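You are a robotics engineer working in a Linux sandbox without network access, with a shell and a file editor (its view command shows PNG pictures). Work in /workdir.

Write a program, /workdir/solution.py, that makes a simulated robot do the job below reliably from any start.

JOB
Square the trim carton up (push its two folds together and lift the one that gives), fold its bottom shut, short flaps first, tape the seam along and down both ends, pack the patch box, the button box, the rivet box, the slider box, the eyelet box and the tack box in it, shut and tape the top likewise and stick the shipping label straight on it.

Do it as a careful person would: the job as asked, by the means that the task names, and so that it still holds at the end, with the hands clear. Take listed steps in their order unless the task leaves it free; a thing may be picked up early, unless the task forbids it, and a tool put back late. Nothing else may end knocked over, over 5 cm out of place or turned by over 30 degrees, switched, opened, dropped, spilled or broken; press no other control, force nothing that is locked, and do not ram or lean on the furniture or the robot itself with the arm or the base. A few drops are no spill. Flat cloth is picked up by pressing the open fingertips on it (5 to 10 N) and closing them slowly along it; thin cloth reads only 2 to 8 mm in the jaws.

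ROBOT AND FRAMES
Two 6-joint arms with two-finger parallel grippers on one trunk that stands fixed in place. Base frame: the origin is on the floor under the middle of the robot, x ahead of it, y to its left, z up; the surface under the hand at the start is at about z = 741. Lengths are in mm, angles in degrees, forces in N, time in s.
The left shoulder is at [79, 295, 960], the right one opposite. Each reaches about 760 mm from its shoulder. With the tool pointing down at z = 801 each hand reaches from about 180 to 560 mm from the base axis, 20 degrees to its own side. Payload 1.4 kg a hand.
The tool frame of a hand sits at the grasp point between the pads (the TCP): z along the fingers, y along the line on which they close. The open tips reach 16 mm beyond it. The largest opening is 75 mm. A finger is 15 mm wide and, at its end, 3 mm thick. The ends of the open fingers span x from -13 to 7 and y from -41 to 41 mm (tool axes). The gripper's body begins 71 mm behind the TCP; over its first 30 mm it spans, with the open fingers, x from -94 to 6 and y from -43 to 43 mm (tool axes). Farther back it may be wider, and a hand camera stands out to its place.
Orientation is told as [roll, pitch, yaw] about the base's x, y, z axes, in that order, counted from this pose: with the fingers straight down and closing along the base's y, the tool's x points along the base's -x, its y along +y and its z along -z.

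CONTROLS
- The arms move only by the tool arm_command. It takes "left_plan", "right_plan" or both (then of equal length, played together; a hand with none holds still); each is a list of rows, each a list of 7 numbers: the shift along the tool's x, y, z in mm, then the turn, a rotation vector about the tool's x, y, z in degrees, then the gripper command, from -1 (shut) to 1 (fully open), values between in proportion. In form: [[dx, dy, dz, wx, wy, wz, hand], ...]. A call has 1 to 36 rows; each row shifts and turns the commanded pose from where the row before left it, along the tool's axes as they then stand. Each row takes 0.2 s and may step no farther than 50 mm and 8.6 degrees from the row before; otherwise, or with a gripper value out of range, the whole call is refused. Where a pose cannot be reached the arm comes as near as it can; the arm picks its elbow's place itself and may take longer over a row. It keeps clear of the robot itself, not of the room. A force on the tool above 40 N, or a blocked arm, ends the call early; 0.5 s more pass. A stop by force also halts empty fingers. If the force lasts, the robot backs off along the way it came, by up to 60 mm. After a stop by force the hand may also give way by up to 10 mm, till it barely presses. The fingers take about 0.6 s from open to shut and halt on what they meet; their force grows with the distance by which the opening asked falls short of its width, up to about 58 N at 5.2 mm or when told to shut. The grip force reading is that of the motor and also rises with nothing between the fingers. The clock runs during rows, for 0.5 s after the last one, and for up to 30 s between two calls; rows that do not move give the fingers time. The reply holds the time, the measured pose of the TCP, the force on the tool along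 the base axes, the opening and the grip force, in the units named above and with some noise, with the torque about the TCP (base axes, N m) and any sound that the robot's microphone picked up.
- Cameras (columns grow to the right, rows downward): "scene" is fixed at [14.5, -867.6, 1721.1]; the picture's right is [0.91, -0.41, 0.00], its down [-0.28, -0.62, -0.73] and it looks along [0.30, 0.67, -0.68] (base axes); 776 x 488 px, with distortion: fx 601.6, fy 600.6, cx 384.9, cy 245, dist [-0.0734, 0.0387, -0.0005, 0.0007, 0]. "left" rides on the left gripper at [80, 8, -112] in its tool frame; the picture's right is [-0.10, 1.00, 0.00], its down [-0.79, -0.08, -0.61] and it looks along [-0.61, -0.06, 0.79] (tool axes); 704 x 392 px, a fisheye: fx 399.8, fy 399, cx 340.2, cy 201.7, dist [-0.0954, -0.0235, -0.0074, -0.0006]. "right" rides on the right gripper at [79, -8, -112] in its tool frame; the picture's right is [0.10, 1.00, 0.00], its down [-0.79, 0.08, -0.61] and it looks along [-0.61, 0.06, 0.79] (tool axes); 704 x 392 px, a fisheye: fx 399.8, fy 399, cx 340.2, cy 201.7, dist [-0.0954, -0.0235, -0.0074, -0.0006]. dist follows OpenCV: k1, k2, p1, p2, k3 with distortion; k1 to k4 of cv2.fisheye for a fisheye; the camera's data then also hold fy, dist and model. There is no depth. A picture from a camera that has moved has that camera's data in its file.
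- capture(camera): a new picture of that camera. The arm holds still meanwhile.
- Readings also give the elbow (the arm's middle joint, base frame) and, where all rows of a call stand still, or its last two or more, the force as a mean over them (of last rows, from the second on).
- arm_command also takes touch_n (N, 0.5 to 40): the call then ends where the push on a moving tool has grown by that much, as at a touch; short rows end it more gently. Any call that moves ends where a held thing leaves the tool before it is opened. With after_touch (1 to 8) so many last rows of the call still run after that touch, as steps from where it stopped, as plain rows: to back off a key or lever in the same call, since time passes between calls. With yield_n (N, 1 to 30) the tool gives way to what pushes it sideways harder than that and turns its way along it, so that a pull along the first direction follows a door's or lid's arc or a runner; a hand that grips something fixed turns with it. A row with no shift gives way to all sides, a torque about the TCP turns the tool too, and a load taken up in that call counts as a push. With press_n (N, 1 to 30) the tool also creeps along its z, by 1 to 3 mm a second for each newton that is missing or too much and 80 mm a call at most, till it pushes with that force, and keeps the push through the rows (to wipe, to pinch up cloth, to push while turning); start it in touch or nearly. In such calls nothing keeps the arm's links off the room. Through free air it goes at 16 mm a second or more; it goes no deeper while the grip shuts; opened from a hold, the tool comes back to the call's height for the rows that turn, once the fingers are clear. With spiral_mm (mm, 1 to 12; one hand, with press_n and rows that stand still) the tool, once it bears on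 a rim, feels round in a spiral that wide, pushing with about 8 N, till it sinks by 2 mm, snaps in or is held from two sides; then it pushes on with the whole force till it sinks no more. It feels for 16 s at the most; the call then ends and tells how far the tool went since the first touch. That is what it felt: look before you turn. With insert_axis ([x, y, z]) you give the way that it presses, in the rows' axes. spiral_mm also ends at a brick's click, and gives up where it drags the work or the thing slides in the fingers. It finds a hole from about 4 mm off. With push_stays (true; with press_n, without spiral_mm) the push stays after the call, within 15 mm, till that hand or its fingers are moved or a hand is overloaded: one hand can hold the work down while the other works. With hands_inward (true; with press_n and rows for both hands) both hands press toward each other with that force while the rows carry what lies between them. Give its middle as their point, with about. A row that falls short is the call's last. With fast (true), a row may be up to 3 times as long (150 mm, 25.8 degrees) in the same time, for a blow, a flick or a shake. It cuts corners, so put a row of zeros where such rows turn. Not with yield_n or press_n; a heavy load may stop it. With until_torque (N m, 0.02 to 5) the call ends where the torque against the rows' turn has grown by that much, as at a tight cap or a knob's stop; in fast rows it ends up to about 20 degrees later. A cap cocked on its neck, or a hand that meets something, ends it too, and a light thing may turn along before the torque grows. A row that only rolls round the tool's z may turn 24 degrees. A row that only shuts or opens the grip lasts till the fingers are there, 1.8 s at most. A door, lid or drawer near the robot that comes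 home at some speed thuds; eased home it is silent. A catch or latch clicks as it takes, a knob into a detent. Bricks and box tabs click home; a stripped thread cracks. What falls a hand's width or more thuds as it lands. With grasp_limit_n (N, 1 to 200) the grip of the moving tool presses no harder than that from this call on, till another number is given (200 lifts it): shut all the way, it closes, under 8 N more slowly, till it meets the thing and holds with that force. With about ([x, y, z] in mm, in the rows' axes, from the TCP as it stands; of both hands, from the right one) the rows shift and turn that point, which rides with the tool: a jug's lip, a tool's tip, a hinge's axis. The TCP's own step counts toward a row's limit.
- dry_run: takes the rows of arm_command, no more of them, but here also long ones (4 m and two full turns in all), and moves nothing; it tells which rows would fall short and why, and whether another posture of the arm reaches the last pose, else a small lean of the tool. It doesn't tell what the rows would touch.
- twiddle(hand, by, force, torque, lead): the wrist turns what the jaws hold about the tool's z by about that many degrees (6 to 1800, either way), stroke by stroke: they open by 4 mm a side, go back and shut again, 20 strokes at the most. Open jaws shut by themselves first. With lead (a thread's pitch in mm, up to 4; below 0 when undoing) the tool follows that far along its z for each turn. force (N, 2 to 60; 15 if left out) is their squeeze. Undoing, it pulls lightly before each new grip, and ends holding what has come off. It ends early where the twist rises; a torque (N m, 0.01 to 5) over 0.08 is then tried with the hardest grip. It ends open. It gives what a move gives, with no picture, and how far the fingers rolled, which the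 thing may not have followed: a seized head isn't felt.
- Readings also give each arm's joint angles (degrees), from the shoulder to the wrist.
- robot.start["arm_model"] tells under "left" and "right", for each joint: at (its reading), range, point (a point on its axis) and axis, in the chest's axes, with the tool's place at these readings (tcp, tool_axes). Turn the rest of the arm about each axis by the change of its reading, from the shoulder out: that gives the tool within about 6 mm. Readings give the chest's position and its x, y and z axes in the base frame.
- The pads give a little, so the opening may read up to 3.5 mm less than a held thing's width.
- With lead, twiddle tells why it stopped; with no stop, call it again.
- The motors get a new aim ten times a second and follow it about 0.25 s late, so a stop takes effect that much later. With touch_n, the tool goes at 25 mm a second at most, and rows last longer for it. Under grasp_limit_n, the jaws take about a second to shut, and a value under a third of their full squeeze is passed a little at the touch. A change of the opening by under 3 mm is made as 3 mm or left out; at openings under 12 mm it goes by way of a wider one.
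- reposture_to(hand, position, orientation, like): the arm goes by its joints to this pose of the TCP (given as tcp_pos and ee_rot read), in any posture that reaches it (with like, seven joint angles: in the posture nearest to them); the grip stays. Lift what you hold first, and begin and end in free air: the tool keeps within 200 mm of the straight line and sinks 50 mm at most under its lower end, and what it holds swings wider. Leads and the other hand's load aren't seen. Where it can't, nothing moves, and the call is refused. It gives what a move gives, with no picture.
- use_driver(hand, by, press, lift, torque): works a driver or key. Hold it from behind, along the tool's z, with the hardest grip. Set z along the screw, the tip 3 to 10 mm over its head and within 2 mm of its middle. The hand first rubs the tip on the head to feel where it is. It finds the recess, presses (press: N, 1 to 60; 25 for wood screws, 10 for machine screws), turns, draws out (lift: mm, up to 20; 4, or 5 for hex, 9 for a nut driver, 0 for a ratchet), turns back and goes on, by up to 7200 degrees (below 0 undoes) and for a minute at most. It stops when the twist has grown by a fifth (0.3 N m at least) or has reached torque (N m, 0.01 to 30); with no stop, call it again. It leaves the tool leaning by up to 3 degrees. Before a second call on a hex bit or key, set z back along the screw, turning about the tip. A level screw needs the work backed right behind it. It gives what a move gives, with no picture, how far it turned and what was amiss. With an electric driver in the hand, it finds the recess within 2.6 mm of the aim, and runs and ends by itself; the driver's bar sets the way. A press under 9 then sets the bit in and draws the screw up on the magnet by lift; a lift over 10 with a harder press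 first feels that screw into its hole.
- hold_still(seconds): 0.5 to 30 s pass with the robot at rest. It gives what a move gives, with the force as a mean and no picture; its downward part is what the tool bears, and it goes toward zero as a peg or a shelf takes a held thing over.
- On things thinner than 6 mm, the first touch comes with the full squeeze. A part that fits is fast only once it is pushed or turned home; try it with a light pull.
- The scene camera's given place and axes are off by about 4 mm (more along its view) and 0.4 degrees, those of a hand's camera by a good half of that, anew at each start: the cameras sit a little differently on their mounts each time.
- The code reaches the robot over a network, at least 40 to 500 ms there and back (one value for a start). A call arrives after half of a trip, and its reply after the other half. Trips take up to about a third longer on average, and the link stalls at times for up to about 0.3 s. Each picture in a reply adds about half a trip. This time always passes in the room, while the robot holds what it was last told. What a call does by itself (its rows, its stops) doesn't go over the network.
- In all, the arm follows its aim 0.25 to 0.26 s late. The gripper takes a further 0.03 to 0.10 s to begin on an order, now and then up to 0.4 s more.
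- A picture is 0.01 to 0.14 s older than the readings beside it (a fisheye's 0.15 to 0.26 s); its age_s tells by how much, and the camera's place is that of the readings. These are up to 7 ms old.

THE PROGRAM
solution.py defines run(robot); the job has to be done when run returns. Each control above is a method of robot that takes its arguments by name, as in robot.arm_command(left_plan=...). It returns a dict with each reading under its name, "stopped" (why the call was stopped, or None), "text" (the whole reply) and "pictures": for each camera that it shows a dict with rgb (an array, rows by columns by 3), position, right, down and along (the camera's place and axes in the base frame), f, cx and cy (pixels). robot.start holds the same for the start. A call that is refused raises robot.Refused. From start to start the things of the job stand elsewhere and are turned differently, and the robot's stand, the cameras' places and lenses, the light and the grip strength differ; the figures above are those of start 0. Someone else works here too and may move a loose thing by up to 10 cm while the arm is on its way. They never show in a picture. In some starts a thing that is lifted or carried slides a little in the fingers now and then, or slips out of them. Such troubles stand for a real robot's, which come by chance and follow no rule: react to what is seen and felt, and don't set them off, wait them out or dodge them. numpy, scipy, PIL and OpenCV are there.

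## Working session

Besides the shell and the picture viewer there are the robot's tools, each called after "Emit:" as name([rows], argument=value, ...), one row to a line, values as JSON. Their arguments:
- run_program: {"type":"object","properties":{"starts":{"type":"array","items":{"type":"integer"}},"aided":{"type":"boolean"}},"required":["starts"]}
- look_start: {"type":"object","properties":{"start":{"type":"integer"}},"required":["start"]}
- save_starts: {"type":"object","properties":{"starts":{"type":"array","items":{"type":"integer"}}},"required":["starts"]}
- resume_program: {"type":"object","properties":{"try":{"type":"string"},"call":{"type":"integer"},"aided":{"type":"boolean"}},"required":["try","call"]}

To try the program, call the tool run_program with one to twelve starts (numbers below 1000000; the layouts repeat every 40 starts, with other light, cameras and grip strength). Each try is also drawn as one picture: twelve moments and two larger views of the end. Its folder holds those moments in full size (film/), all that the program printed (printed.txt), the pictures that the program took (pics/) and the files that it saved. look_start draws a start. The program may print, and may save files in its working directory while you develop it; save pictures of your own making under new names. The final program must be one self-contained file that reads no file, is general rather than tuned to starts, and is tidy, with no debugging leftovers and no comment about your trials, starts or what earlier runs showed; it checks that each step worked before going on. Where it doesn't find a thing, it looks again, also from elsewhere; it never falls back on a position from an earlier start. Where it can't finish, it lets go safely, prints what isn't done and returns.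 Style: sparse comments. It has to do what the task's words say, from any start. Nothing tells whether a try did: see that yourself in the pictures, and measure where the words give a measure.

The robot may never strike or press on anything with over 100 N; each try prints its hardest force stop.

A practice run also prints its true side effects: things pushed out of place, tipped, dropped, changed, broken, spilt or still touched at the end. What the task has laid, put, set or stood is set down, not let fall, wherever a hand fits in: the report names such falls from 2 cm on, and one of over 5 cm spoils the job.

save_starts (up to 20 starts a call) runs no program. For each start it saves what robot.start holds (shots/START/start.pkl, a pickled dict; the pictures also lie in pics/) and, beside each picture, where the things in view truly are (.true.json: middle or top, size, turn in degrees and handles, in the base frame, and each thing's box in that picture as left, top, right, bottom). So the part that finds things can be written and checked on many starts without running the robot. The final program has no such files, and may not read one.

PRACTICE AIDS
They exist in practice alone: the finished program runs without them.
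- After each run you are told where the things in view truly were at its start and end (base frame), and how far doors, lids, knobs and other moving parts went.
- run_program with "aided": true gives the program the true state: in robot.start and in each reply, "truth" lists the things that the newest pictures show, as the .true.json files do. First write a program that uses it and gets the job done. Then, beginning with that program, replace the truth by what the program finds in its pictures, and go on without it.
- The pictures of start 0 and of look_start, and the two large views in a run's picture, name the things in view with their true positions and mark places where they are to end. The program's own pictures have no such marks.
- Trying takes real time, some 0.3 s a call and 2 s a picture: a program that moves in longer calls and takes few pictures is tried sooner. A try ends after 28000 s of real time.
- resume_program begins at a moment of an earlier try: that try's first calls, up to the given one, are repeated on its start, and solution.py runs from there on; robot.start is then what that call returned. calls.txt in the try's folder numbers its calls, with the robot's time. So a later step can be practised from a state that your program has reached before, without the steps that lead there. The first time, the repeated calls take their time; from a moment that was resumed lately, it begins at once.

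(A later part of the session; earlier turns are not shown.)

```bash
cd /workdir && cat src/a_math.py src/b_arms.py
```

```text
import itertools
import math
from contextlib import contextmanager

import cv2
import numpy as np
from scipy.optimize import least_squares
from scipy.spatial.distance import cdist
from scipy.spatial.transform import Rotation as Rot

R_DOWN = np.diag([-1.0, 1.0, -1.0])
EX, EY, EZ = np.eye(3)
SIDES = ("left", "right")
OTHER = {"left": "right", "right": "left"}
SIGN = {"left": 1, "right": -1}
TABLE = 741.0
OPEN, SHUT = 1.0, -1.0


class Failed(Exception):
    pass


class Lost(Failed):
    """A thing is not where it was thought to be."""


def cos(deg):
    return math.cos(math.radians(deg))


def sin(deg):
    return math.sin(math.radians(deg))


def norm(v):
    return float(np.linalg.norm(v))


def V(*a):
    return np.array(a, float)


def unit(v):
    v = np.asarray(v, float)
    return v / np.linalg.norm(v)


def turn(axis, deg):
    return Rot.from_rotvec(unit(axis) * math.radians(deg)).as_matrix()


def rz(deg):
    return turn(EZ, deg)


def rpy(r, p, y):
    return Rot.from_euler("xyz", [r, p, y], degrees=True).as_matrix() @ R_DOWN


def to_rpy(R):
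    return Rot.from_matrix(R @ R_DOWN.T).as_euler("xyz", degrees=True)


def rotvec(R):
    return np.degrees(Rot.from_matrix(R).as_rotvec())


def from_rotvec(w):
    return Rot.from_rotvec(np.radians(w)).as_matrix()


def axes(z, x):
    """Tool orientation with fingers along z and the camera side toward x."""
    z = unit(z)
    x = unit(np.asarray(x, float) - z * np.dot(x, z))
    return np.column_stack([x, np.cross(z, x), z])


def wrap(a, period=360.0):
    return (a + period / 2) % period - period / 2


class Kin:
    """Forward and inverse kinematics of one arm, base frame."""
    J = [0, 1, 3, 4, 5, 6]

    def __init__(self, model, chest):
        self.at = np.array(model["at"])[self.J]
        self.lim = np.array(model["range"])[self.J]
        self.pt = np.array(model["point"])[self.J] + chest
        self.ax = np.array([unit(model["axis"][j]) for j in self.J])
        self.tcp = np.array(model["tcp"]) + chest
        self.R0 = Rot.from_matrix(np.array(model["tool_axes"]).T).as_matrix()
        self.K = [np.array([[0, -a[2], a[1]], [a[2], 0, -a[0]], [-a[1], a[0], 0]]) for a in self.ax]
        self.base = np.zeros(3)
        self.sign = np.sign(self.pt[0, 1])

    def chain(self, q):
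        R, t = np.eye(3), self.base
        pts, axs = [], []
        for i in range(6):
            pts.append(R @ self.pt[i] + t)
            axs.append(R @ self.ax[i])
            a = math.radians(q[i] - self.at[i])
            Ri = np.eye(3) + math.sin(a) * self.K[i] + (1 - math.cos(a)) * self.K[i] @ self.K[i]
            t = t + R @ (self.pt[i] - Ri @ self.pt[i])
            R = R @ Ri
        return R @ self.tcp + t, R @ self.R0, np.array(pts), np.array(axs)

    def jac(self, q):
        p, R, pts, axs = self.chain(q)
        return p, R, np.vstack([np.cross(axs, p - pts).T, axs.T])

    def rough(self, p, R):
        """The elbow-up joint angles in closed form, whatever the joints' limits; None if the pose is too far."""
        x, y, z = p + R @ V(-43.7, 0, -166.5) - self.base - V(*self.pt[0, :2], self.pt[1, 2])
        forward, sideways = V(x, y, 0) / math.hypot(x, y), V(-y, x, 0) / math.hypot(x, y)
        pitch = math.atan2(R[:, 2] @ forward, R[2, 2]) % (2 * math.pi)
        x, z = math.hypot(x, y) - 20 - 73.9 * math.sin(pitch), z - 73.9 * math.cos(pitch)
        bend = (x * x + z * z - 264.05 ** 2 - 252.2 ** 2) / (2 * 264.05 * 252.2)
        if abs(bend) > 0.999:
            return None
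        bend = math.acos(bend)
        shoulder = math.atan2(x, z) - math.atan2(252.2 * math.sin(bend), 264.05 + 252.2 * math.cos(bend))
        axis = EZ * math.sin(pitch) - forward * math.cos(pitch)
        q = np.degrees([-self.sign * math.atan2(forward[1], forward[0]), shoulder, bend, pitch - shoulder - bend,
                        math.acos(np.clip(-self.sign * R[:, 2] @ sideways, -1, 1)), self.sign * math.atan2(-R[:, 1] @ axis, -R[:, 0] @ axis)])
        return wrap(q + V(0, 0, 13.74, -13.74, 0, 0))

    def ik(self, p, R, q, n=40):
        q = np.array(q, float)
        W = V(1, 1, 1, 200, 200, 200)
        for _ in range(n):
            pc, Rc, J = self.jac(q)
            e = np.r_[p - pc, Rot.from_matrix(R @ Rc.T).as_rotvec()] * W
            if np.abs(e).max() < 0.05:
                break
            J = J * W[:, None]
            dq = np.degrees(np.linalg.solve(J.T @ J + 50 * np.eye(6), J.T @ e))
            q = np.clip(q + dq * min(1, 25 / np.abs(dq).max()), self.lim[:, 0], self.lim[:, 1])
        return q, float(np.linalg.norm(e))

    def sag(self, q):
        """How far the links and gears give under their own weight, in degrees a joint."""
        p, R, pts, axs = self.chain(q)
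        masses = ((1.3, (pts[1] + pts[2]) / 2), (1.0, (pts[2] + pts[3]) / 2), (0.45, (pts[3] + pts[4]) / 2), (0.35, pts[5]),
                  (0.7, p + R @ V(-35, 0, -90)))
        torque = np.zeros(6)
        for j, (mass, at) in enumerate(masses, 2):
            arm = at - pts[:j]
            torque[:j] += (axs[:j, 1] * arm[:, 0] - axs[:j, 0] * arm[:, 1]) * mass * 0.00981
        return V(0, 0.07, 0, 0.34, 0.55, 0) * torque + V(0, -0.08, 0.13, 0.13, 0.1, 0) * np.tanh(torque / 0.05)

    def margin(self, q):
        return float(np.minimum(q - self.lim[:, 0], self.lim[:, 1] - q).min())


class Cam:
    """One picture with its camera model; R's columns are right, down, along."""

    def __init__(self, pic):
        self.rgb = np.asarray(pic["rgb"])
        self.p = np.array(pic["position"], float)
        self.R = Rot.from_matrix(np.column_stack([pic["right"], pic["down"], pic["along"]])).as_matrix()
        self.f = V(pic["f"], pic.get("fy", pic["f"]))
        self.c = V(pic["cx"], pic["cy"])
        self.k = np.array(pic["dist"], float)
        self.fish = pic["model"] == "fisheye"
        self.h, self.w = self.rgb.shape[:2]

    def local(self, X):
        k = self.k
        if self.fish:
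            r = np.hypot(X[..., 0], X[..., 1]) + 1e-9
            t = np.arctan2(r, X[..., 2])
            t2 = np.minimum(t, 1.25) ** 2
            d = t * (1 + t2 * (k[0] + t2 * (k[1] + t2 * (k[2] + t2 * k[3]))))
            return X[..., :2] * (d / r)[..., None] * self.f + self.c
        z = np.maximum(X[..., 2], 1.0)
        x, y = X[..., 0] / z, X[..., 1] / z
        r2 = np.minimum(x * x + y * y, 1.5)
        s = 1 + r2 * (k[0] + r2 * (k[1] + r2 * k[4]))
        u = x * s + 2 * k[2] * x * y + k[3] * (r2 + 2 * x * x)
        v = y * s + k[2] * (r2 + 2 * y * y) + 2 * k[3] * x * y
        return np.stack([u, v], -1) * self.f + self.c

    def project(self, P):
        return self.local((np.asarray(P, float) - self.p) @ self.R)

    def rays(self, uv):
        uv = np.asarray(uv, float)
        K = np.array([[self.f[0], 0, self.c[0]], [0, self.f[1], self.c[1]], [0, 0, 1]])
        fn = cv2.fisheye.undistortPoints if self.fish else cv2.undistortPoints
        xy = fn(uv.reshape(-1, 1, 2), K, self.k).reshape(uv.shape)
        d = np.concatenate([xy, np.ones(xy.shape[:-1] + (1,))], -1) @ self.R.T
        return d / np.linalg.norm(d, axis=-1, keepdims=True)

    def hit(self, uv, z):
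        d = self.rays(uv)
        return self.p + d * ((z - self.p[2]) / d[..., 2])[..., None]

    def sample(self, P, img=None):
        uv = self.project(P).astype(np.float32)
        return cv2.remap(self.rgb if img is None else img, uv[..., 0], uv[..., 1], cv2.INTER_LINEAR)


# ---------------------------------------------------------------- arms

STIFFNESS = V(80, 80, 80, 10, 10, 10) * 1000
FRICTION = V(0.6, 1.0, 1.0, 0.25, 0.15, 0.15) * 1000
SLACK = V(0.25, 0.62, 0.2, 0.2, 0.25, 0.25)
PLAY = V(-0.45, -0.05, -0.03, -0.06, -0.03, -0.14)
PARK = V(-60, 10, 85, 60, 90, 0)
TIP = V(-3, 0, 16)


def block(centre, half, R=np.eye(3)):
    return np.asarray(centre, float), R, np.asarray(half, float)


def back(pose, by, *grip):
    return (pose[0] - pose[1][:, 2] * by, pose[1], *grip)


def raised(pose, by):
    return (pose[0] + EZ * by, *pose[1:])


def opening(width):
    return min(OPEN, width / 37.5 - 1)


def hand_spheres(width):
    """Rows of x, y, z and radius that cover the hand, in its tool frame."""
    S = []
    for z in (13, -3, -20, -38, -57):
        thick = 1.5 + (16 - z) * 0.155
        for x in np.linspace(6 - thick * 1.3, -10 - (16 - z) * 0.93, 2 + (16 - z) // 22):
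            S += [(x, s * (width / 2 + thick), z, thick) for s in (1, -1)]
    S += [(x, y, -86, 16) for x in np.linspace(-80, -8, 4) for y in (-29, 0, 29)]
    S += [(-44, 0, z, 42) for z in (-130, -165)]
    S += [(25, 0, -110, 12), (50, 0, -115, 12), (87, 0, -121, 34)]
    return np.array(S, float)


class Arms:
    """Moves the arms in true coordinates; a pose is (position, rotation[, grip])."""

    def __init__(self, robot):
        self.robot = robot
        self.last = robot.start
        chest = np.array(robot.start["chest position"])
        self.nominal, self.kin = ({s: Kin(robot.start["arm_model"][s], chest) for s in SIDES} for _ in range(2))
        self.sent = {s: self.reading(s) for s in SIDES}
        self.grip = {s: opening(self.width(s)) for s in SIDES}
        self.slack = {s: np.zeros(6) for s in SIDES}
        self.load = {s: np.zeros((0, 4)) for s in SIDES}
        self.weight = {s: (0.0, np.zeros(3)) for s in SIDES}
        self.room = {"table": [block((700, 0, TABLE - 100), (560, 1500, 100))],
                     "fixed": [block((42, 0, 765), (123, 430, 100)), block((960, 0, 1000), (100, 900, 300)), block((-48, 0, 1200), (45, 45, 400))]}
        self.correct({s: np.zeros(15) for s in SIDES})

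    @contextmanager
    def supposing(self, grip, *without):
        """For planning: the fingers stand at grip, and some things don't count as obstacles."""
        room, grips = self.room, self.grip
        self.room, self.grip = {name: group for name, group in room.items() if name not in without}, dict.fromkeys(SIDES, grip)
        try:
            yield
        finally:
            self.room, self.grip = room, grips

    def correct(self, errors):
        self.error = errors
        for s, e in errors.items():
            self.kin[s].base, self.kin[s].lim = e[6:9], self.nominal[s].lim + e[:6, None] + V(2, -2)
        self.cmd = {s: self.kin[s].chain(self.aim(s))[:2] for s in SIDES}

    def reading(self, s):
        return np.array(self.last[s + "_tcp_pos"], float), rpy(*self.last[s + "_ee_rot"])

    def width(self, s):
        return self.last[s + "_grip_width"]

    def motors(self, s, pose):
        return self.nominal[s].ik(*pose, np.array(self.last[s + "_joint angles"])[Kin.J])[0]

    def droop(self, s, q):
        """How far the motors give under what the hand carries."""
        weight, point = self.weight[s]
        return np.degrees(-weight * self.lever(s, q, point)[2] / STIFFNESS) if weight else 0.0

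    def true(self, s, motors):
        q = motors + self.error[s][:6]
        return q + self.kin[s].sag(q)

    def aim(self, s):
        q = self.true(s, self.motors(s, self.sent[s]))
        return q + self.droop(s, q)

    def q(self, s):
        motors = self.motors(s, self.reading(s))
        return self.true(s, motors) + PLAY * (self.motors(s, self.sent[s]) - motors)

    def pose(self, s):
        return self.kin[s].chain(self.q(s))[:2]

    def point(self, s, point):
        p, R = self.pose(s)
        return p + R @ point

    def solve(self, s, p, R):
        """Joint angles for a pose, or None."""
        q = self.kin[s].rough(p, R)
        if q is None or self.kin[s].margin(q) < -0.5:
            return None
        q, miss = self.kin[s].ik(p, R, q)
        return q if miss < 0.5 else None

    def ease(self, s, poses, floor=-99):
        """The least room, in the joints and around the arm, along a row of poses; gives up at floor."""
        qs = [self.kin[s].rough(*pose[:2]) for pose in poses]
        least = min(-99 if q is None else min(self.kin[s].margin(q), q[2] - 22) for q in qs)
        for q in qs:
            if least > floor:
                least = min(least, 2 * self.clearance({OTHER[s]: PARK, s: q}, [s]))
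        return least

    def easiest(self, s, options, enough=99):
        """Of (choice, poses) pairs, the room and the choice of the first with enough room, else of the one with most."""
        best = -99, None
        for choice, poses in options:
            room = self.ease(s, poses, best[0]) if best[0] < enough else -99
            if room > best[0]:
                best = room, choice
        return best

    def lever(self, s, q, point):
        _, R, J = self.kin[s].jac(q)
        return J[:3] + np.cross(J[3:].T, R @ point).T

    def force(self, s, point):
        """The force that the hand exerts at a point of the tool, from how far the joints lag."""
        q = self.true(s, self.motors(s, self.reading(s)))
        torque = STIFFNESS * np.radians(self.aim(s) - q)
        return np.linalg.lstsq(self.lever(s, q, point).T / FRICTION[:, None], torque / FRICTION, rcond=None)[0]

    def bend(self, s, pose, force, point):
        """The command that brings the soft arm to a pose while it exerts a force there."""
        q = self.solve(s, pose[0], pose[1])
        if q is None:
            raise Failed("a pose is out of reach")
        kin = self.kin[s]
        q = np.clip(q + np.degrees(self.lever(s, q, point).T @ force / STIFFNESS), kin.lim[:, 0] + 1, kin.lim[:, 1] - 1)
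        return (*kin.chain(q)[:2], *pose[2:])

    def play(self, paths, **options):
        """Sends one row for each pose; returns why it was stopped, if it was."""
        orders = {s: [] for s in paths}
        for s, path in paths.items():
            q = self.aim(s)
            for p, R, _ in path:
                before, (q, miss) = q, self.kin[s].ik(p, R, q)
                if miss > 1.5:
                    raise Failed("a pose is out of reach")
                self.slack[s] = np.clip(self.slack[s] + q - before, -SLACK, SLACK)
                orders[s].append(self.nominal[s].chain(q - self.error[s][:6] - self.kin[s].sag(q) - self.droop(s, q))[:2])
        for first in range(0, max(map(len, paths.values())), 36):
            plans = {s + "_plan": [] for s in paths}
            for s, path in paths.items():
                for (p, R), (*pose, grip) in zip(orders[s][first:first + 36], path[first:first + 36]):
                    p0, R0 = self.sent[s]
                    row = np.r_[R0.T @ (p - p0), rotvec(R0.T @ R)]
                    row *= min(1, 49.5 / (norm(row[:3]) + 1e-9), 8.5 / (norm(row[3:]) + 1e-9)) * (norm(row) > 0.2)
                    plans[s + "_plan"].append([*row.tolist(), float(np.clip(grip, SHUT, OPEN))])
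                    self.sent[s] = p0 + R0 @ row[:3], R0 @ from_rotvec(row[3:])
                    self.cmd[s], self.grip[s] = tuple(pose), grip
            self.last = self.robot.arm_command(**plans, **options)
            if self.last["stopped"]:
                self.sent.update({s: self.reading(s) for s in paths})
                self.correct(self.error)
                if "left the tool" in self.last["stopped"]:
                    raise Lost("a held thing slipped out of the fingers")
                return self.last["stopped"]
        return None

    def go(self, step=30, rows=1, **options):
        """Straight lines through the poses given under left and right, in step with each other."""
        ways = {s: options.pop(s) for s in SIDES if s in options}
        ways = {s: w if isinstance(w, list) else [w] for s, w in ways.items()}
        at = {s: (*self.cmd[s], self.grip[s]) for s in ways}
        paths = {s: [] for s in ways}
        for k in range(max(map(len, ways.values()))):
            to = {s: (*w[min(k, len(w) - 1)], at[s][2])[:3] for s, w in ways.items()}
            spin = {s: rotvec(at[s][1].T @ to[s][1]) for s in ways}
            n = max([rows] + [math.ceil(max(norm(to[s][0] - at[s][0]) / step, norm(spin[s]) / min(8, step / 2))) for s in ways])
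            for s in ways:
                paths[s] += [(at[s][0] + (to[s][0] - at[s][0]) * i / n, at[s][1] @ from_rotvec(spin[s] * i / n), to[s][2])
                             for i in range(1, n + 1)]
            at = to
        return self.play(paths, **options)

    def reach(self, s, pose, tries=1, step=15, tolerance=1.5):
        """Goes straight to a pose, making up for each joint's lag and friction; returns by how much it was missed."""
        goal = self.solve(s, pose[0], pose[1])
        if goal is None:
            raise Failed("a pose is out of reach")
        for _ in range(tries):
            way = goal - self.q(s)
            lead = (SLACK * np.clip(way / 0.3, -1, 1) - self.slack[s]) * (way * self.slack[s] < 0.5 * SLACK * np.abs(way)) * (np.abs(way) > 0.12)
            order = goal + np.clip(self.aim(s) - self.q(s) + 0.8 * lead, -3, 3)
            self.go(step=step, rows=2, **{s: (*self.kin[s].chain(order)[:2], *pose[2:])})
            miss = self.pose(s)[0] - pose[0]
            if norm(miss) < tolerance:
                break
        return miss

    def jaws(self, s, grip, **options):
        self.go(rows=3, **{s: (*self.cmd[s], grip)}, **options)
        return self.width(s)

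    def spheres(self, s, q):
        p, R, joints, axs = self.kin[s].chain(q)
        hand = np.vstack([hand_spheres(37.5 * (self.grip[s] + 1)), self.load[s]])
        links = np.vstack([joints[4] + axs[4] * 22, (joints[3] + joints[4]) / 2, np.linspace(joints[3], joints[2], 7),
                           np.linspace(joints[2], joints[1], 5)[1:], [joints[0] + EZ * z for z in (-10, -70)]])
        return np.vstack([hand[:, :3] @ R.T + p, links]), np.r_[hand[:, 3], np.full(len(links), 38)]

    def clearance(self, qs, moving):
        boxes = [b for group in self.room.values() for b in group]
        centre, turned, half = (np.array(a) for a in zip(*boxes))
        body = {s: self.spheres(s, q) for s, q in qs.items()}
        (P, r), (Q, t) = body["left"], body["right"]
        least = (cdist(P, Q) - r[:, None] - t).min() - 10
        for s in moving:
            P, r = body[s]
            outside = np.abs(np.einsum("bpi,bij->bpj", P[:-2] - centre[:, None], turned)) - half[:, None]
            least = min(least, (np.linalg.norm(np.maximum(outside, 0), axis=2) - r[:-2]).min(),
                        (cdist(P[:-13], P[-6:]) - r[:-13, None] - r[-6:]).min())
        return least

    def route(self, goals, margin, tries):
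        """A smooth curve in joint space that keeps clear of the room and the other arm."""
        now = {s: self.aim(s) for s in SIDES}
        ends = [self.clearance(now, goals), self.clearance({**now, **goals}, goals)]
        if ends[1] < 0:
            return None
        rng = np.random.default_rng(0)
        for attempt in range(tries):
            spread = V(22, 14, 22, 35, 35, 30) * min(1.5, attempt / 30)
            knots = {s: np.array([now[s], *np.clip([now[s] + (q - now[s]) * f + rng.normal(size=6) * spread for f in (1 / 3, 2 / 3)],
                                                  self.kin[s].lim[:, 0] + 4, self.kin[s].lim[:, 1] - 4), q]) for s, q in goals.items()}

            def curve(t, knots=knots):
                return {s: V((1 - t) ** 3, 3 * t * (1 - t) ** 2, 3 * t * t * (1 - t), t ** 3) @ k for s, k in knots.items()}

            if all(self.clearance({**now, **curve(t)}, goals) >= min(margin, ends[0] - 3 + 100 * t, ends[1] - 3 + 100 * (1 - t))
                   for t in (np.arange(1, 37) * 17 % 37) / 37):
                return curve
        return None

    def travel(self, speed=1.0, margin=28, grip=None, still=0, **targets):
        """Moves through free air to poses or joint angles; a new grip is taken on the way."""
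        goals = {s: t if isinstance(t, np.ndarray) else self.solve(s, t[0], t[1]) for s, t in targets.items()}
        if any(q is None for q in goals.values()):
            raise Failed("a pose is out of reach")
        grips = {s: self.grip[s] if grip is None else grip[s] if isinstance(grip, dict) else grip for s in goals}
        self.grip.update({s: max(self.grip[s], g) for s, g in grips.items()})
        curve = self.route(goals, margin, 150 if len(goals) > 1 else 500)
        if curve is None and len(goals) > 1:
            for s, q in goals.items():
                self.travel(speed, margin, grips[s], still, **{s: q})
            return
        curve = curve or self.route(goals, margin / 2, 500)
        if curve is None:
            raise Failed("no free way for the arm")
        fine = np.linspace(0, 1, 41)
        poses = [[self.kin[s].chain(q)[:2] for s, q in curve(t).items()] for t in fine]
        length = np.cumsum([0] + [1e-6 + max(max(norm(b[0] - a[0]) / 44, norm(rotvec(a[1].T @ b[1])) / 7.5) for a, b in zip(*pair))
                                  for pair in zip(poses, poses[1:])])
        pace = np.ones(math.ceil(length[-1] / speed) + 1)
        pace[[0, -1]] = 0.5
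        times = np.r_[np.interp(np.cumsum(pace) / pace.sum() * length[-1], length, fine), np.ones(still)]
        if self.play({s: [(*self.kin[s].chain(curve(t)[s])[:2], grips[s]) for t in times] for s in goals}):
            raise Failed("an arm was stopped on its way")
        # The summed-up rows drift from the robot's own aim; free air shows by how much.
        for s in goals:
            if not self.weight[s][0]:
                summed = self.motors(s, self.sent[s])
                self.sent[s] = self.nominal[s].chain(summed + 0.2 * (self.motors(s, self.reading(s)) + self.slack[s] - summed))[:2]
        self.correct(self.error)

    def picture(self, camera):
        reply = self.robot.capture(camera=camera)
        self.last = {**self.last, **reply}
        cam = Cam(reply["pictures"][camera])
        if camera in SIDES:
            p, R = self.reading(camera)
            cam.side, cam.joints = camera, self.q(camera) - self.error[camera][:6]
            cam.mount = R.T @ (cam.p - p), R.T @ cam.R
            cam.p, cam.R = camera_pose(self.nominal[camera], cam, self.error[camera])
        cam.robot = np.vstack([np.column_stack(self.spheres(s, self.q(s))) for s in SIDES if s != camera])
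        return cam

    def gaze(self, s, eye, at, spin=0):
        """Joint angles that put a hand camera at eye, with the point at above the fingertips in its picture."""
        R = turn(at - eye, spin) @ axes(at - eye, EZ * (at - eye)[2]) @ turn(EY, 22)
        return self.solve(s, eye - R @ V(80, 8 * SIGN[s], -112), R)


def camera_pose(kin, cam, error):
    p, R = kin.chain(cam.joints + error[:6])[:2]
    return p + error[6:9] + R @ (cam.mount[0] + error[9:12]), R @ from_rotvec(error[12:]) @ cam.mount[1]
```

```bash
cd /workdir && cat src/b_shapes.py src/e_grips.py src/g_tape.py
```

```text
# ---------------------------------------------------------------- the things' shapes

LONG, SHORT, FLAP, BOARD = 121.5, 86.5, 84.0, 1.75
HINGE = (50.5, 47.0, 50.5, 47.0)
BOXES = {"patch box": V(68, 50, 36), "button box": V(65, 45, 34), "rivet box": V(60, 42, 30),
         "slider box": V(60, 42, 30), "eyelet box": V(55, 40, 28), "tack box": V(55, 40, 28)}
LABEL, FEEDER_TOP = V(76, 44), 815.0
GUN_HEIGHT, ROLLER = 769.0, V(173, -36, 0)


def upright(yaw):
    """A carton's axes with the worked end on top; at yaw 0 the seam runs along y."""
    return rz(yaw) @ np.column_stack([EY, -EX, EZ])


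def lying(yaw):
    """A carton's axes with the worked end toward the robot."""
    return rz(yaw) @ np.column_stack([EY, -EZ, -EX])


def heading(v):
    return math.degrees(math.atan2(v[1], v[0]))


class Carton:
    """R's columns run along the seam, across it and toward the end being worked on.

    Walls 0 to 3 face -R[:, 1], R[:, 0], R[:, 1] and -R[:, 0]; flaps 0 to 3 are theirs at that end, 4 to 7 at the other.
    """

    def __init__(self, centre, R, shear=90.0, flaps=(0,) * 8):
        self.centre, self.R, self.shear, self.flaps = np.array(centre, float), R, shear, np.array(flaps, float)
        self.seam, self.across, self.end = R.T
        self.yaw = heading(rz(-90) @ self.seam)

    def panels(self):
        """Centre, axes and half sizes of the four walls and eight flaps."""
        slant = self.seam * cos(self.shear) + self.across * sin(self.shear)
        walls, flaps = [], [None] * 8
        for i, (out, run, half) in enumerate(((-SHORT * slant, self.seam, LONG), (LONG * self.seam, slant, SHORT),
                                              (SHORT * slant, -self.seam, LONG), (-LONG * self.seam, -slant, SHORT))):
            inward = np.cross(self.end, run)
            walls.append(block(self.centre + out, (half, HINGE[i], BOARD), np.column_stack([run, self.end, inward])))
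            for k, way in ((i, self.end), (i + 4, -self.end)):
                up = way * cos(self.flaps[k]) + inward * sin(self.flaps[k])
                flaps[k] = block(self.centre + out + way * HINGE[i] + up * FLAP / 2, (half - 3, FLAP / 2, BOARD),
                                 np.column_stack([run, up, np.cross(run, up)]))
        return walls + flaps

    def rested(self, place, R, lift=0.0):
        """The same carton, set on the table elsewhere."""
        moved = Carton(V(*place[:2], 0), R, self.shear, self.flaps)
        moved.centre[2] = TABLE + 1 + lift - min(c[2] - np.abs(T[2]) @ half for c, T, half in moved.panels())
        return moved

    def other_end(self):
        return Carton(self.centre, self.R @ np.diag([1, -1, -1]), 180 - self.shear, self.flaps[[6, 5, 4, 7, 2, 1, 0, 3]])

    def hinge(self, i):
        """The middle of a flap's crease on the standing carton, and the way out of its wall."""
        centre, R, _ = self.panels()[i]
        return centre + EZ * HINGE[i], -R[:, 2]

    def top(self):
        return self.centre + EZ * (HINGE[0] + BOARD)


def box_at(name, x, y, yaw):
    return block((x, y, TABLE + BOXES[name][2] / 2), BOXES[name] / 2, rz(yaw))


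def gun_blocks(origin, R):
    """The gun's origin lies 65 mm ahead of the middle of its handle; R's columns run ahead, toward the roll and up."""
    return [block(origin + R @ V(*at), half, R) for at, half in
            (((-62, 0, 0), (63, 12, 16)), ((61, 28, 0), (56, 56, 29)), ((140, -15, 0), (43, 32, 29)))]


def feeder_block(label):
    """The label's R has its first column along its short side, pointing off the feeder."""
    centre, R = label
    return block(V(*centre[:2], TABLE + 37) - R[:, 0] * 46, (70, 57, 38), R)


def footprint(blocks):
    """The corners of level blocks, halfway up."""
    return np.array([centre + R @ (half * V(i, j, 0)) for centre, R, half in blocks for i in (1, -1) for j in (1, -1)])


def distance(points, blocks):
    return min((np.linalg.norm(np.maximum(np.abs((np.asarray(points) - centre) @ R) - half, 0), axis=1).min()
                for centre, R, half in blocks), default=999)


# ---------------------------------------------------------------- how the hands meet the things

PAD = V(-3, 0, 8)
NO_LOAD = np.zeros((0, 4))


def box_grip(box, axis, flip, lean=0, twist=0, off=0):
    """The jaws close along the box's length (axis 0) or width (axis 1)."""
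    centre, R, half = box
    side = np.cross(R[:, 2], turn(R[:, 2], twist) @ R[:, axis] * flip)
    H = axes(-R[:, 2] * cos(lean) - side * sin(lean), side)
    return centre + R[:, 2] * (half[2] - 9) + side * off - H @ PAD, H


def approach(pose, by=85, lift=50):
    return [pose, back(pose, by), raised(pose, lift)]


def holding(held, centre, R):
    """The hand's pose that brings a thing, given in the hand's frame, to a place."""
    H = R @ held[1].T
    return centre - H @ held[0], H


def in_hand(hand, centre, R):
    return hand[1].T @ (centre - hand[0]), hand[1].T @ R


def gun_grip(gun, flip):
    """Flip 1 has the camera over the handle's end; flip -1, the grip for taping, has it over the roll."""
    origin, G = gun
    tilt = 25 if flip > 0 else 20
    fingers, closing = V(sin(tilt), 0, -cos(tilt)), EY * flip
    return origin + G @ V(-35, 0, -6), G @ np.column_stack([np.cross(closing, fingers), closing, fingers])


def gun_spheres(held):
    S = np.array([(x, 0, 0, 15) for x in range(-125, 0, 24)] + [(169, -24, z, 12) for z in (-17, 0, 17)]
                 + [(61 + 30 * cos(t), 32 + 30 * sin(t), z, 22) for t in range(0, 360, 60) for z in (-9, 9)]
                 + [(125, -10, z, 14) for z in (-16, 16)], float)
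    return np.column_stack([S[:, :3] @ held[1].T + held[0], S[:, 3]])


def nip(carton):
    """A grip on the long flap that stands up on the robot's left."""
    return carton.hinge(2)[0] + carton.seam * 40 + EZ * 62, axes(-EZ * cos(40) - carton.seam * sin(40), carton.seam)


def fingertip_on_flap(carton, i, angle, radius, lean, gap, tilt, off=0):
    """The pose, and the point of the inner fingertip, that lie on flap i folded in by angle."""
    crease, out = carton.hinge(i)
    near = np.cross(EZ, out) * -np.sign(np.cross(EZ, out)[0])
    fingers, inward = -out * sin(lean) - EZ * cos(lean), -out * cos(lean) + EZ * sin(lean)
    R = axes(fingers * cos(tilt) - near * sin(tilt), near * cos(tilt) + fingers * sin(tilt))
    tip = V(7, (gap / 2 + 1) * np.sign(R[:, 1] @ inward), 16)
    at = crease + (EZ * cos(angle) - out * sin(angle)) * radius + (out * cos(angle) + EZ * sin(angle)) * (BOARD + off)
    return (at - R @ tip, R, opening(gap)), tip


def fingertips_astride(carton, along, gap, up=0, aside=0):
    """The pose, and the point between the fingertips, with one finger on either side of the seam."""
    R = axes(-EZ * cos(35) - carton.seam * sin(35), carton.seam)
    tip = V(7, 0, 16)
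    return (carton.top() + carton.seam * along + EZ * up - carton.across * aside - R @ tip, R, opening(gap)), tip


class Squaring:
    """Fingertip poses about the lying carton, measured from the crease that stays on the table."""
    FLANK, PUSHER, PRESSER = V(-3, 6.5, -2), V(-3, -37.5, 16), V(-3, 38.5, 16)
    # Angle of the rising wall, and roll and pitch of the finger that leads it.
    ARC = ((20, 18, 0), (32, 14, 0), (45, 7, 0), (60, 0, -5), (75, -8, -10), (90, -16, -17), (102, -24, -23), (112, -28, -28))

    def __init__(self, carton):
        self.right, self.far = -carton.seam, -carton.end
        self.pivot = V(*carton.centre[:2], TABLE + 1) + self.right * (LONG - SHORT * cos(carton.shear))

    def butt(self, tip):
        """Takes the carton to lie against the left fingertip."""
        self.pivot = self.pivot + self.right * ((tip - self.pivot) @ self.right + 2 * LONG + 4)

    def finger(self, u, h, roll, pitch=0, point=TIP, grip=SHUT):
        R = turn(self.far, roll) @ axes(-EZ, -self.far) @ turn(EY, pitch)
        return (self.pivot + self.right * u + EZ * h - R @ point, R, grip), point

    def left_fold(self, off=0, h=1):
        return self.finger(-2 * LONG - 4 - off, h, -52)

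    def right_fold(self, off, h=1):
        return self.finger(2 * SHORT + off, h, np.interp(h, (5, 30), (36, 22)))

    def arc(self, angle, roll, pitch, off=0):
        return self.finger((2 * SHORT + 2) * cos(angle) + off, (2 * SHORT + 2) * sin(angle) + 2, roll, pitch, self.FLANK)

    def astride(self, angle, point=PUSHER, off=0, up=0):
        """The open right hand over the risen fold: one finger behind its wall, the other on top."""
        u = 171 * cos(angle) + 3 * sin(angle) - 26 * min(0.4, cos(angle) / sin(angle))
        return self.finger(u + off, 170 * sin(angle) - 18 + up, 22, 0, self.PUSHER, OPEN)[0], point

    def on_top(self, s, near, pitch, h=8):
        (p, *rest), point = self.finger(-190 if s == "left" else 90, h, -20 * SIGN[s], pitch)
        return (p - self.far * near, *rest), point

    def key_poses(self, s):
        if s == "left":
            return [pose for pose, _ in (self.left_fold(14), self.left_fold(14, 45), self.left_fold(120, 70))]
        return [pose for pose, _ in (self.right_fold(20), self.right_fold(20, 45), *(self.arc(*row) for row in self.ARC[1::2]),
                                     *map(self.astride, (60, 90, 135)))]


class Clamp:
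    """The carton held between the shut fingertips of both hands, by its end walls (axis 0) or long walls (axis 1)."""
    LEAN = 38

    def __init__(self, carton, axis, place, R):
        self.start, self.axis = carton, axis
        spin = rotvec(R @ carton.R.T)
        self.way = [carton.rested(carton.centre[:2] * (1 - f) + V(*place) * f, from_rotvec(spin * f) @ carton.R, 17)
                    for f in np.linspace(0, 1, 10)] + [carton.rested(place, R, -8)]
        centres, _, halves = zip(*carton.panels())
        self.hub = carton.R.T @ (np.average(centres, 0, [h[0] * h[1] for h in halves]) - carton.centre) + 12 * R[2]

    def hand(self, s, carton, camera, pitch, off=0):
        """The pose, the way out of the wall and the touching point."""
        out = self.start.R[:, self.axis] * np.sign(self.start.R[1, self.axis]) * SIGN[s]
        along = unit(np.cross(out * SIGN[s], EZ)) * sin(pitch) - EZ * cos(pitch)
        out, along = (carton.R @ self.start.R.T @ v for v in (out, along))
        H = axes(along * cos(self.LEAN) - out * sin(self.LEAN), np.cross(along, out) * SIGN[s] * camera)
        tip = TIP + EY * 3 * np.sign(-H[:, 1] @ out)
        at = carton.centre + carton.R @ self.hub + out * ((LONG, SHORT)[self.axis] + BOARD + off)
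        return (at - H @ tip, H, SHUT), out, tip

    def options(self, s):
        stages = [(self.start, 35), (self.start, 0), *((c, 0) for c in self.way[1::2] + self.way[-1:]), (self.way[-1], 35)]
        for how in ((camera, pitch) for camera in (-1, 1) for pitch in range(80, -51, -5)):
            yield how, [self.hand(s, carton, *how, off)[0] for carton, off in stages]

    # ------------------------------------------------------------ the tape gun

    def take_gun(self, flip):
        arms = self.arms
        arms.travel(right=back(gun_grip(self.gun, flip), 90), grip=opening(60), still=2)
        self.gun = fit_gun([arms.picture("right")], self.gun)
        pose = gun_grip(self.gun, flip)
        del arms.room["gun"]
        arms.reach("right", back(pose, 35), 2, 20)
        arms.reach("right", pose, 2)
        arms.jaws("right", SHUT, grasp_limit_n=200)
        self.gun_held = in_hand(pose, *self.gun)
        arms.load["right"] = gun_spheres(self.gun_held)
        arms.weight["right"] = 4.4, self.gun_held[0] + self.gun_held[1] @ V(45, 15, 0)
        arms.go(right=raised(pose, 80), step=15)
        note("gun w %.1f" % arms.width("right"))

    def put_gun(self, gun):
        arms = self.arms
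        pose = holding(self.gun_held, *gun)
        arms.travel(right=raised(pose, 70), speed=0.7)
        arms.go(right=raised(pose, 3), step=12)
        arms.weight["right"] = 0.0, np.zeros(3)
        arms.go(right=pose, rows=4)
        arms.jaws("right", opening(60))
        arms.load["right"], self.gun_held = NO_LOAD, None
        arms.go(right=[back(pose, 90)] * 3)
        self.gun = fit_gun([arms.picture("right")], gun)
        arms.room["gun"] = gun_blocks(*self.gun)

    def regrip_spot(self):
        spots = itertools.product(range(270, 391, 20), range(-680, -419, 20), range(15, 76, 10))
        for x, y, yaw in sorted(spots, key=lambda spot: abs(spot[0] - 330) + abs(spot[1] + 530 - self.aside) / 2 + abs(spot[2] - 45)):
            gun = V(x, y, GUN_HEIGHT) + rz(yaw) @ EX * 35, rz(yaw)
            corners = footprint(gun_blocks(*gun))
            if not self.table.holds(corners) or corners[:, 1].max() > self.aside - 280:
                continue
            with self.arms.supposing(opening(60), "gun", "table"):
                if (min(distance(corners, self.arms.room["feeder"]), distance(footprint(self.arms.room["feeder"]), gun_blocks(*gun))) > 22
                        and min(self.arms.ease("right", approach(gun_grip(gun, flip), 90, 80)) for flip in (1, -1)) > 8):
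                    return gun
        raise Failed("there is no room to regrip the tape gun")

    def ready_gun(self):
        """Lays the gun down turned, so that it can be taken in the grip for taping."""
        spot = self.regrip_spot()
        note("regrip at %s %.0f" % (spot[0], heading(spot[1][:, 0])))
        self.take_gun(1)
        self.gun_home = self.gun
        self.put_gun(spot)

    def return_gun(self):
        self.take_gun(1)
        self.put_gun(self.gun_home)

    def tape(self):
        """Up the far end, along the seam and down the near end, while the left hand holds the flaps down."""
        arms, carton = self.arms, self.carton
        seam, across = carton.seam, carton.across
        rest = self.gun
        self.take_gun(-1)
        roller = self.gun_held[0] + self.gun_held[1] @ ROLLER
        trim = np.zeros(3)

        def astride(along, gap, up=0, aside=0, force=0):
            pose, tip = fingertips_astride(carton, along, gap, up, aside)
            return arms.bend("left", pose, -EZ * force, tip)

        def beside(force, off=0):
            pose, tip = fingertip_on_flap(carton, 0, 90, 34, 35, 0, 30, off)
            return arms.bend("left", pose, -EZ * force, tip)

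        def gun(along, up, lean, push=0, lift=0):
            ahead, roll_side = -EZ * cos(lean) - seam * sin(lean), EZ * sin(lean) - seam * cos(lean)
            G = np.column_stack([ahead, roll_side, np.cross(ahead, roll_side)])
            at = carton.top() + seam * along + EZ * up + trim
            return arms.bend("right", holding(self.gun_held, at - G @ ROLLER, G), seam * push + EZ * lift, roller)

        def roll(*rows, free=(across,)):
            for row in rows:
                arms.go(right=gun(*row), step=8)
                miss = carton.top() + seam * row[0] + EZ * row[1] - arms.point("right", roller)
                trim[:] += 0.6 * sum(axis * (miss @ axis) for axis in free)
                note("roll %s" % (row,), self, roller=roller)

        arms.travel(left=astride(50, 72, 85), grip=opening(72))
        carton.flaps[[0, 2]] = 90
        del arms.room["carton"]
        arms.go(left=[astride(50, gap, up, 0, force) for up, gap, force in ((50, 72, 2), (35, 62, 12), (18, 52, 15), (0, 48, 17))], step=10)
        self.expect(carton)
        arms.travel(right=gun(-140, 35, -3), speed=0.7, still=2)
        note("over the seam", self, roller=roller, cams=("left",))
        arms.go(right=[gun(-175, 25, -3), gun(-175, -45, -3)], step=15)
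        roll((-155, -50, -3), free=(across, EZ))
        roll((-138, -50, -3, 2), (-136, -50, -3, 5), free=(across, EZ))
        roll((-136, -30, -3, 5, 1), (-136, -12, -2, 5, 1), (-136, -6, -1, 1.5, 1), (-135, 10, 1, 1, 0), (-122, 13, 3, 1, -2),
             (-110, 12, 4, 1, -7), (-80, 12, 6, 1, -8), (-45, 12, 7, 1, -9), (-10, 12, 8, 1, -9))
        arms.go(left=[astride(60, 48, 12), astride(50, 0, 20, 52), beside(0, 12), beside(16)], step=12)
        roll((30, 12, 15, 1, -7), (65, 12, 24, 1, -7), (95, 12, 33, 1, -6), (115, 12, 40, 1, -6), (122, 12, 44, 0, -5),
             (128, 9, 45, 0, -3), (133, 0, 46, 0, -2), (134, -6, 46, -2, -2), *((134, up, 46, -6, -2) for up in (-6, -22, -38, -54)))
        arms.go(right=[gun(*row) for row in ((134, -54, 46), (150, -54, 42), (165, -54, 35), (180, -54, 30), (175, -10, 25),
                                             (160, 70, 25), (160, 150, 15))], step=10)
        arms.go(left=beside(0, 60))
        self.put_gun(rest)
        self.watch()
```

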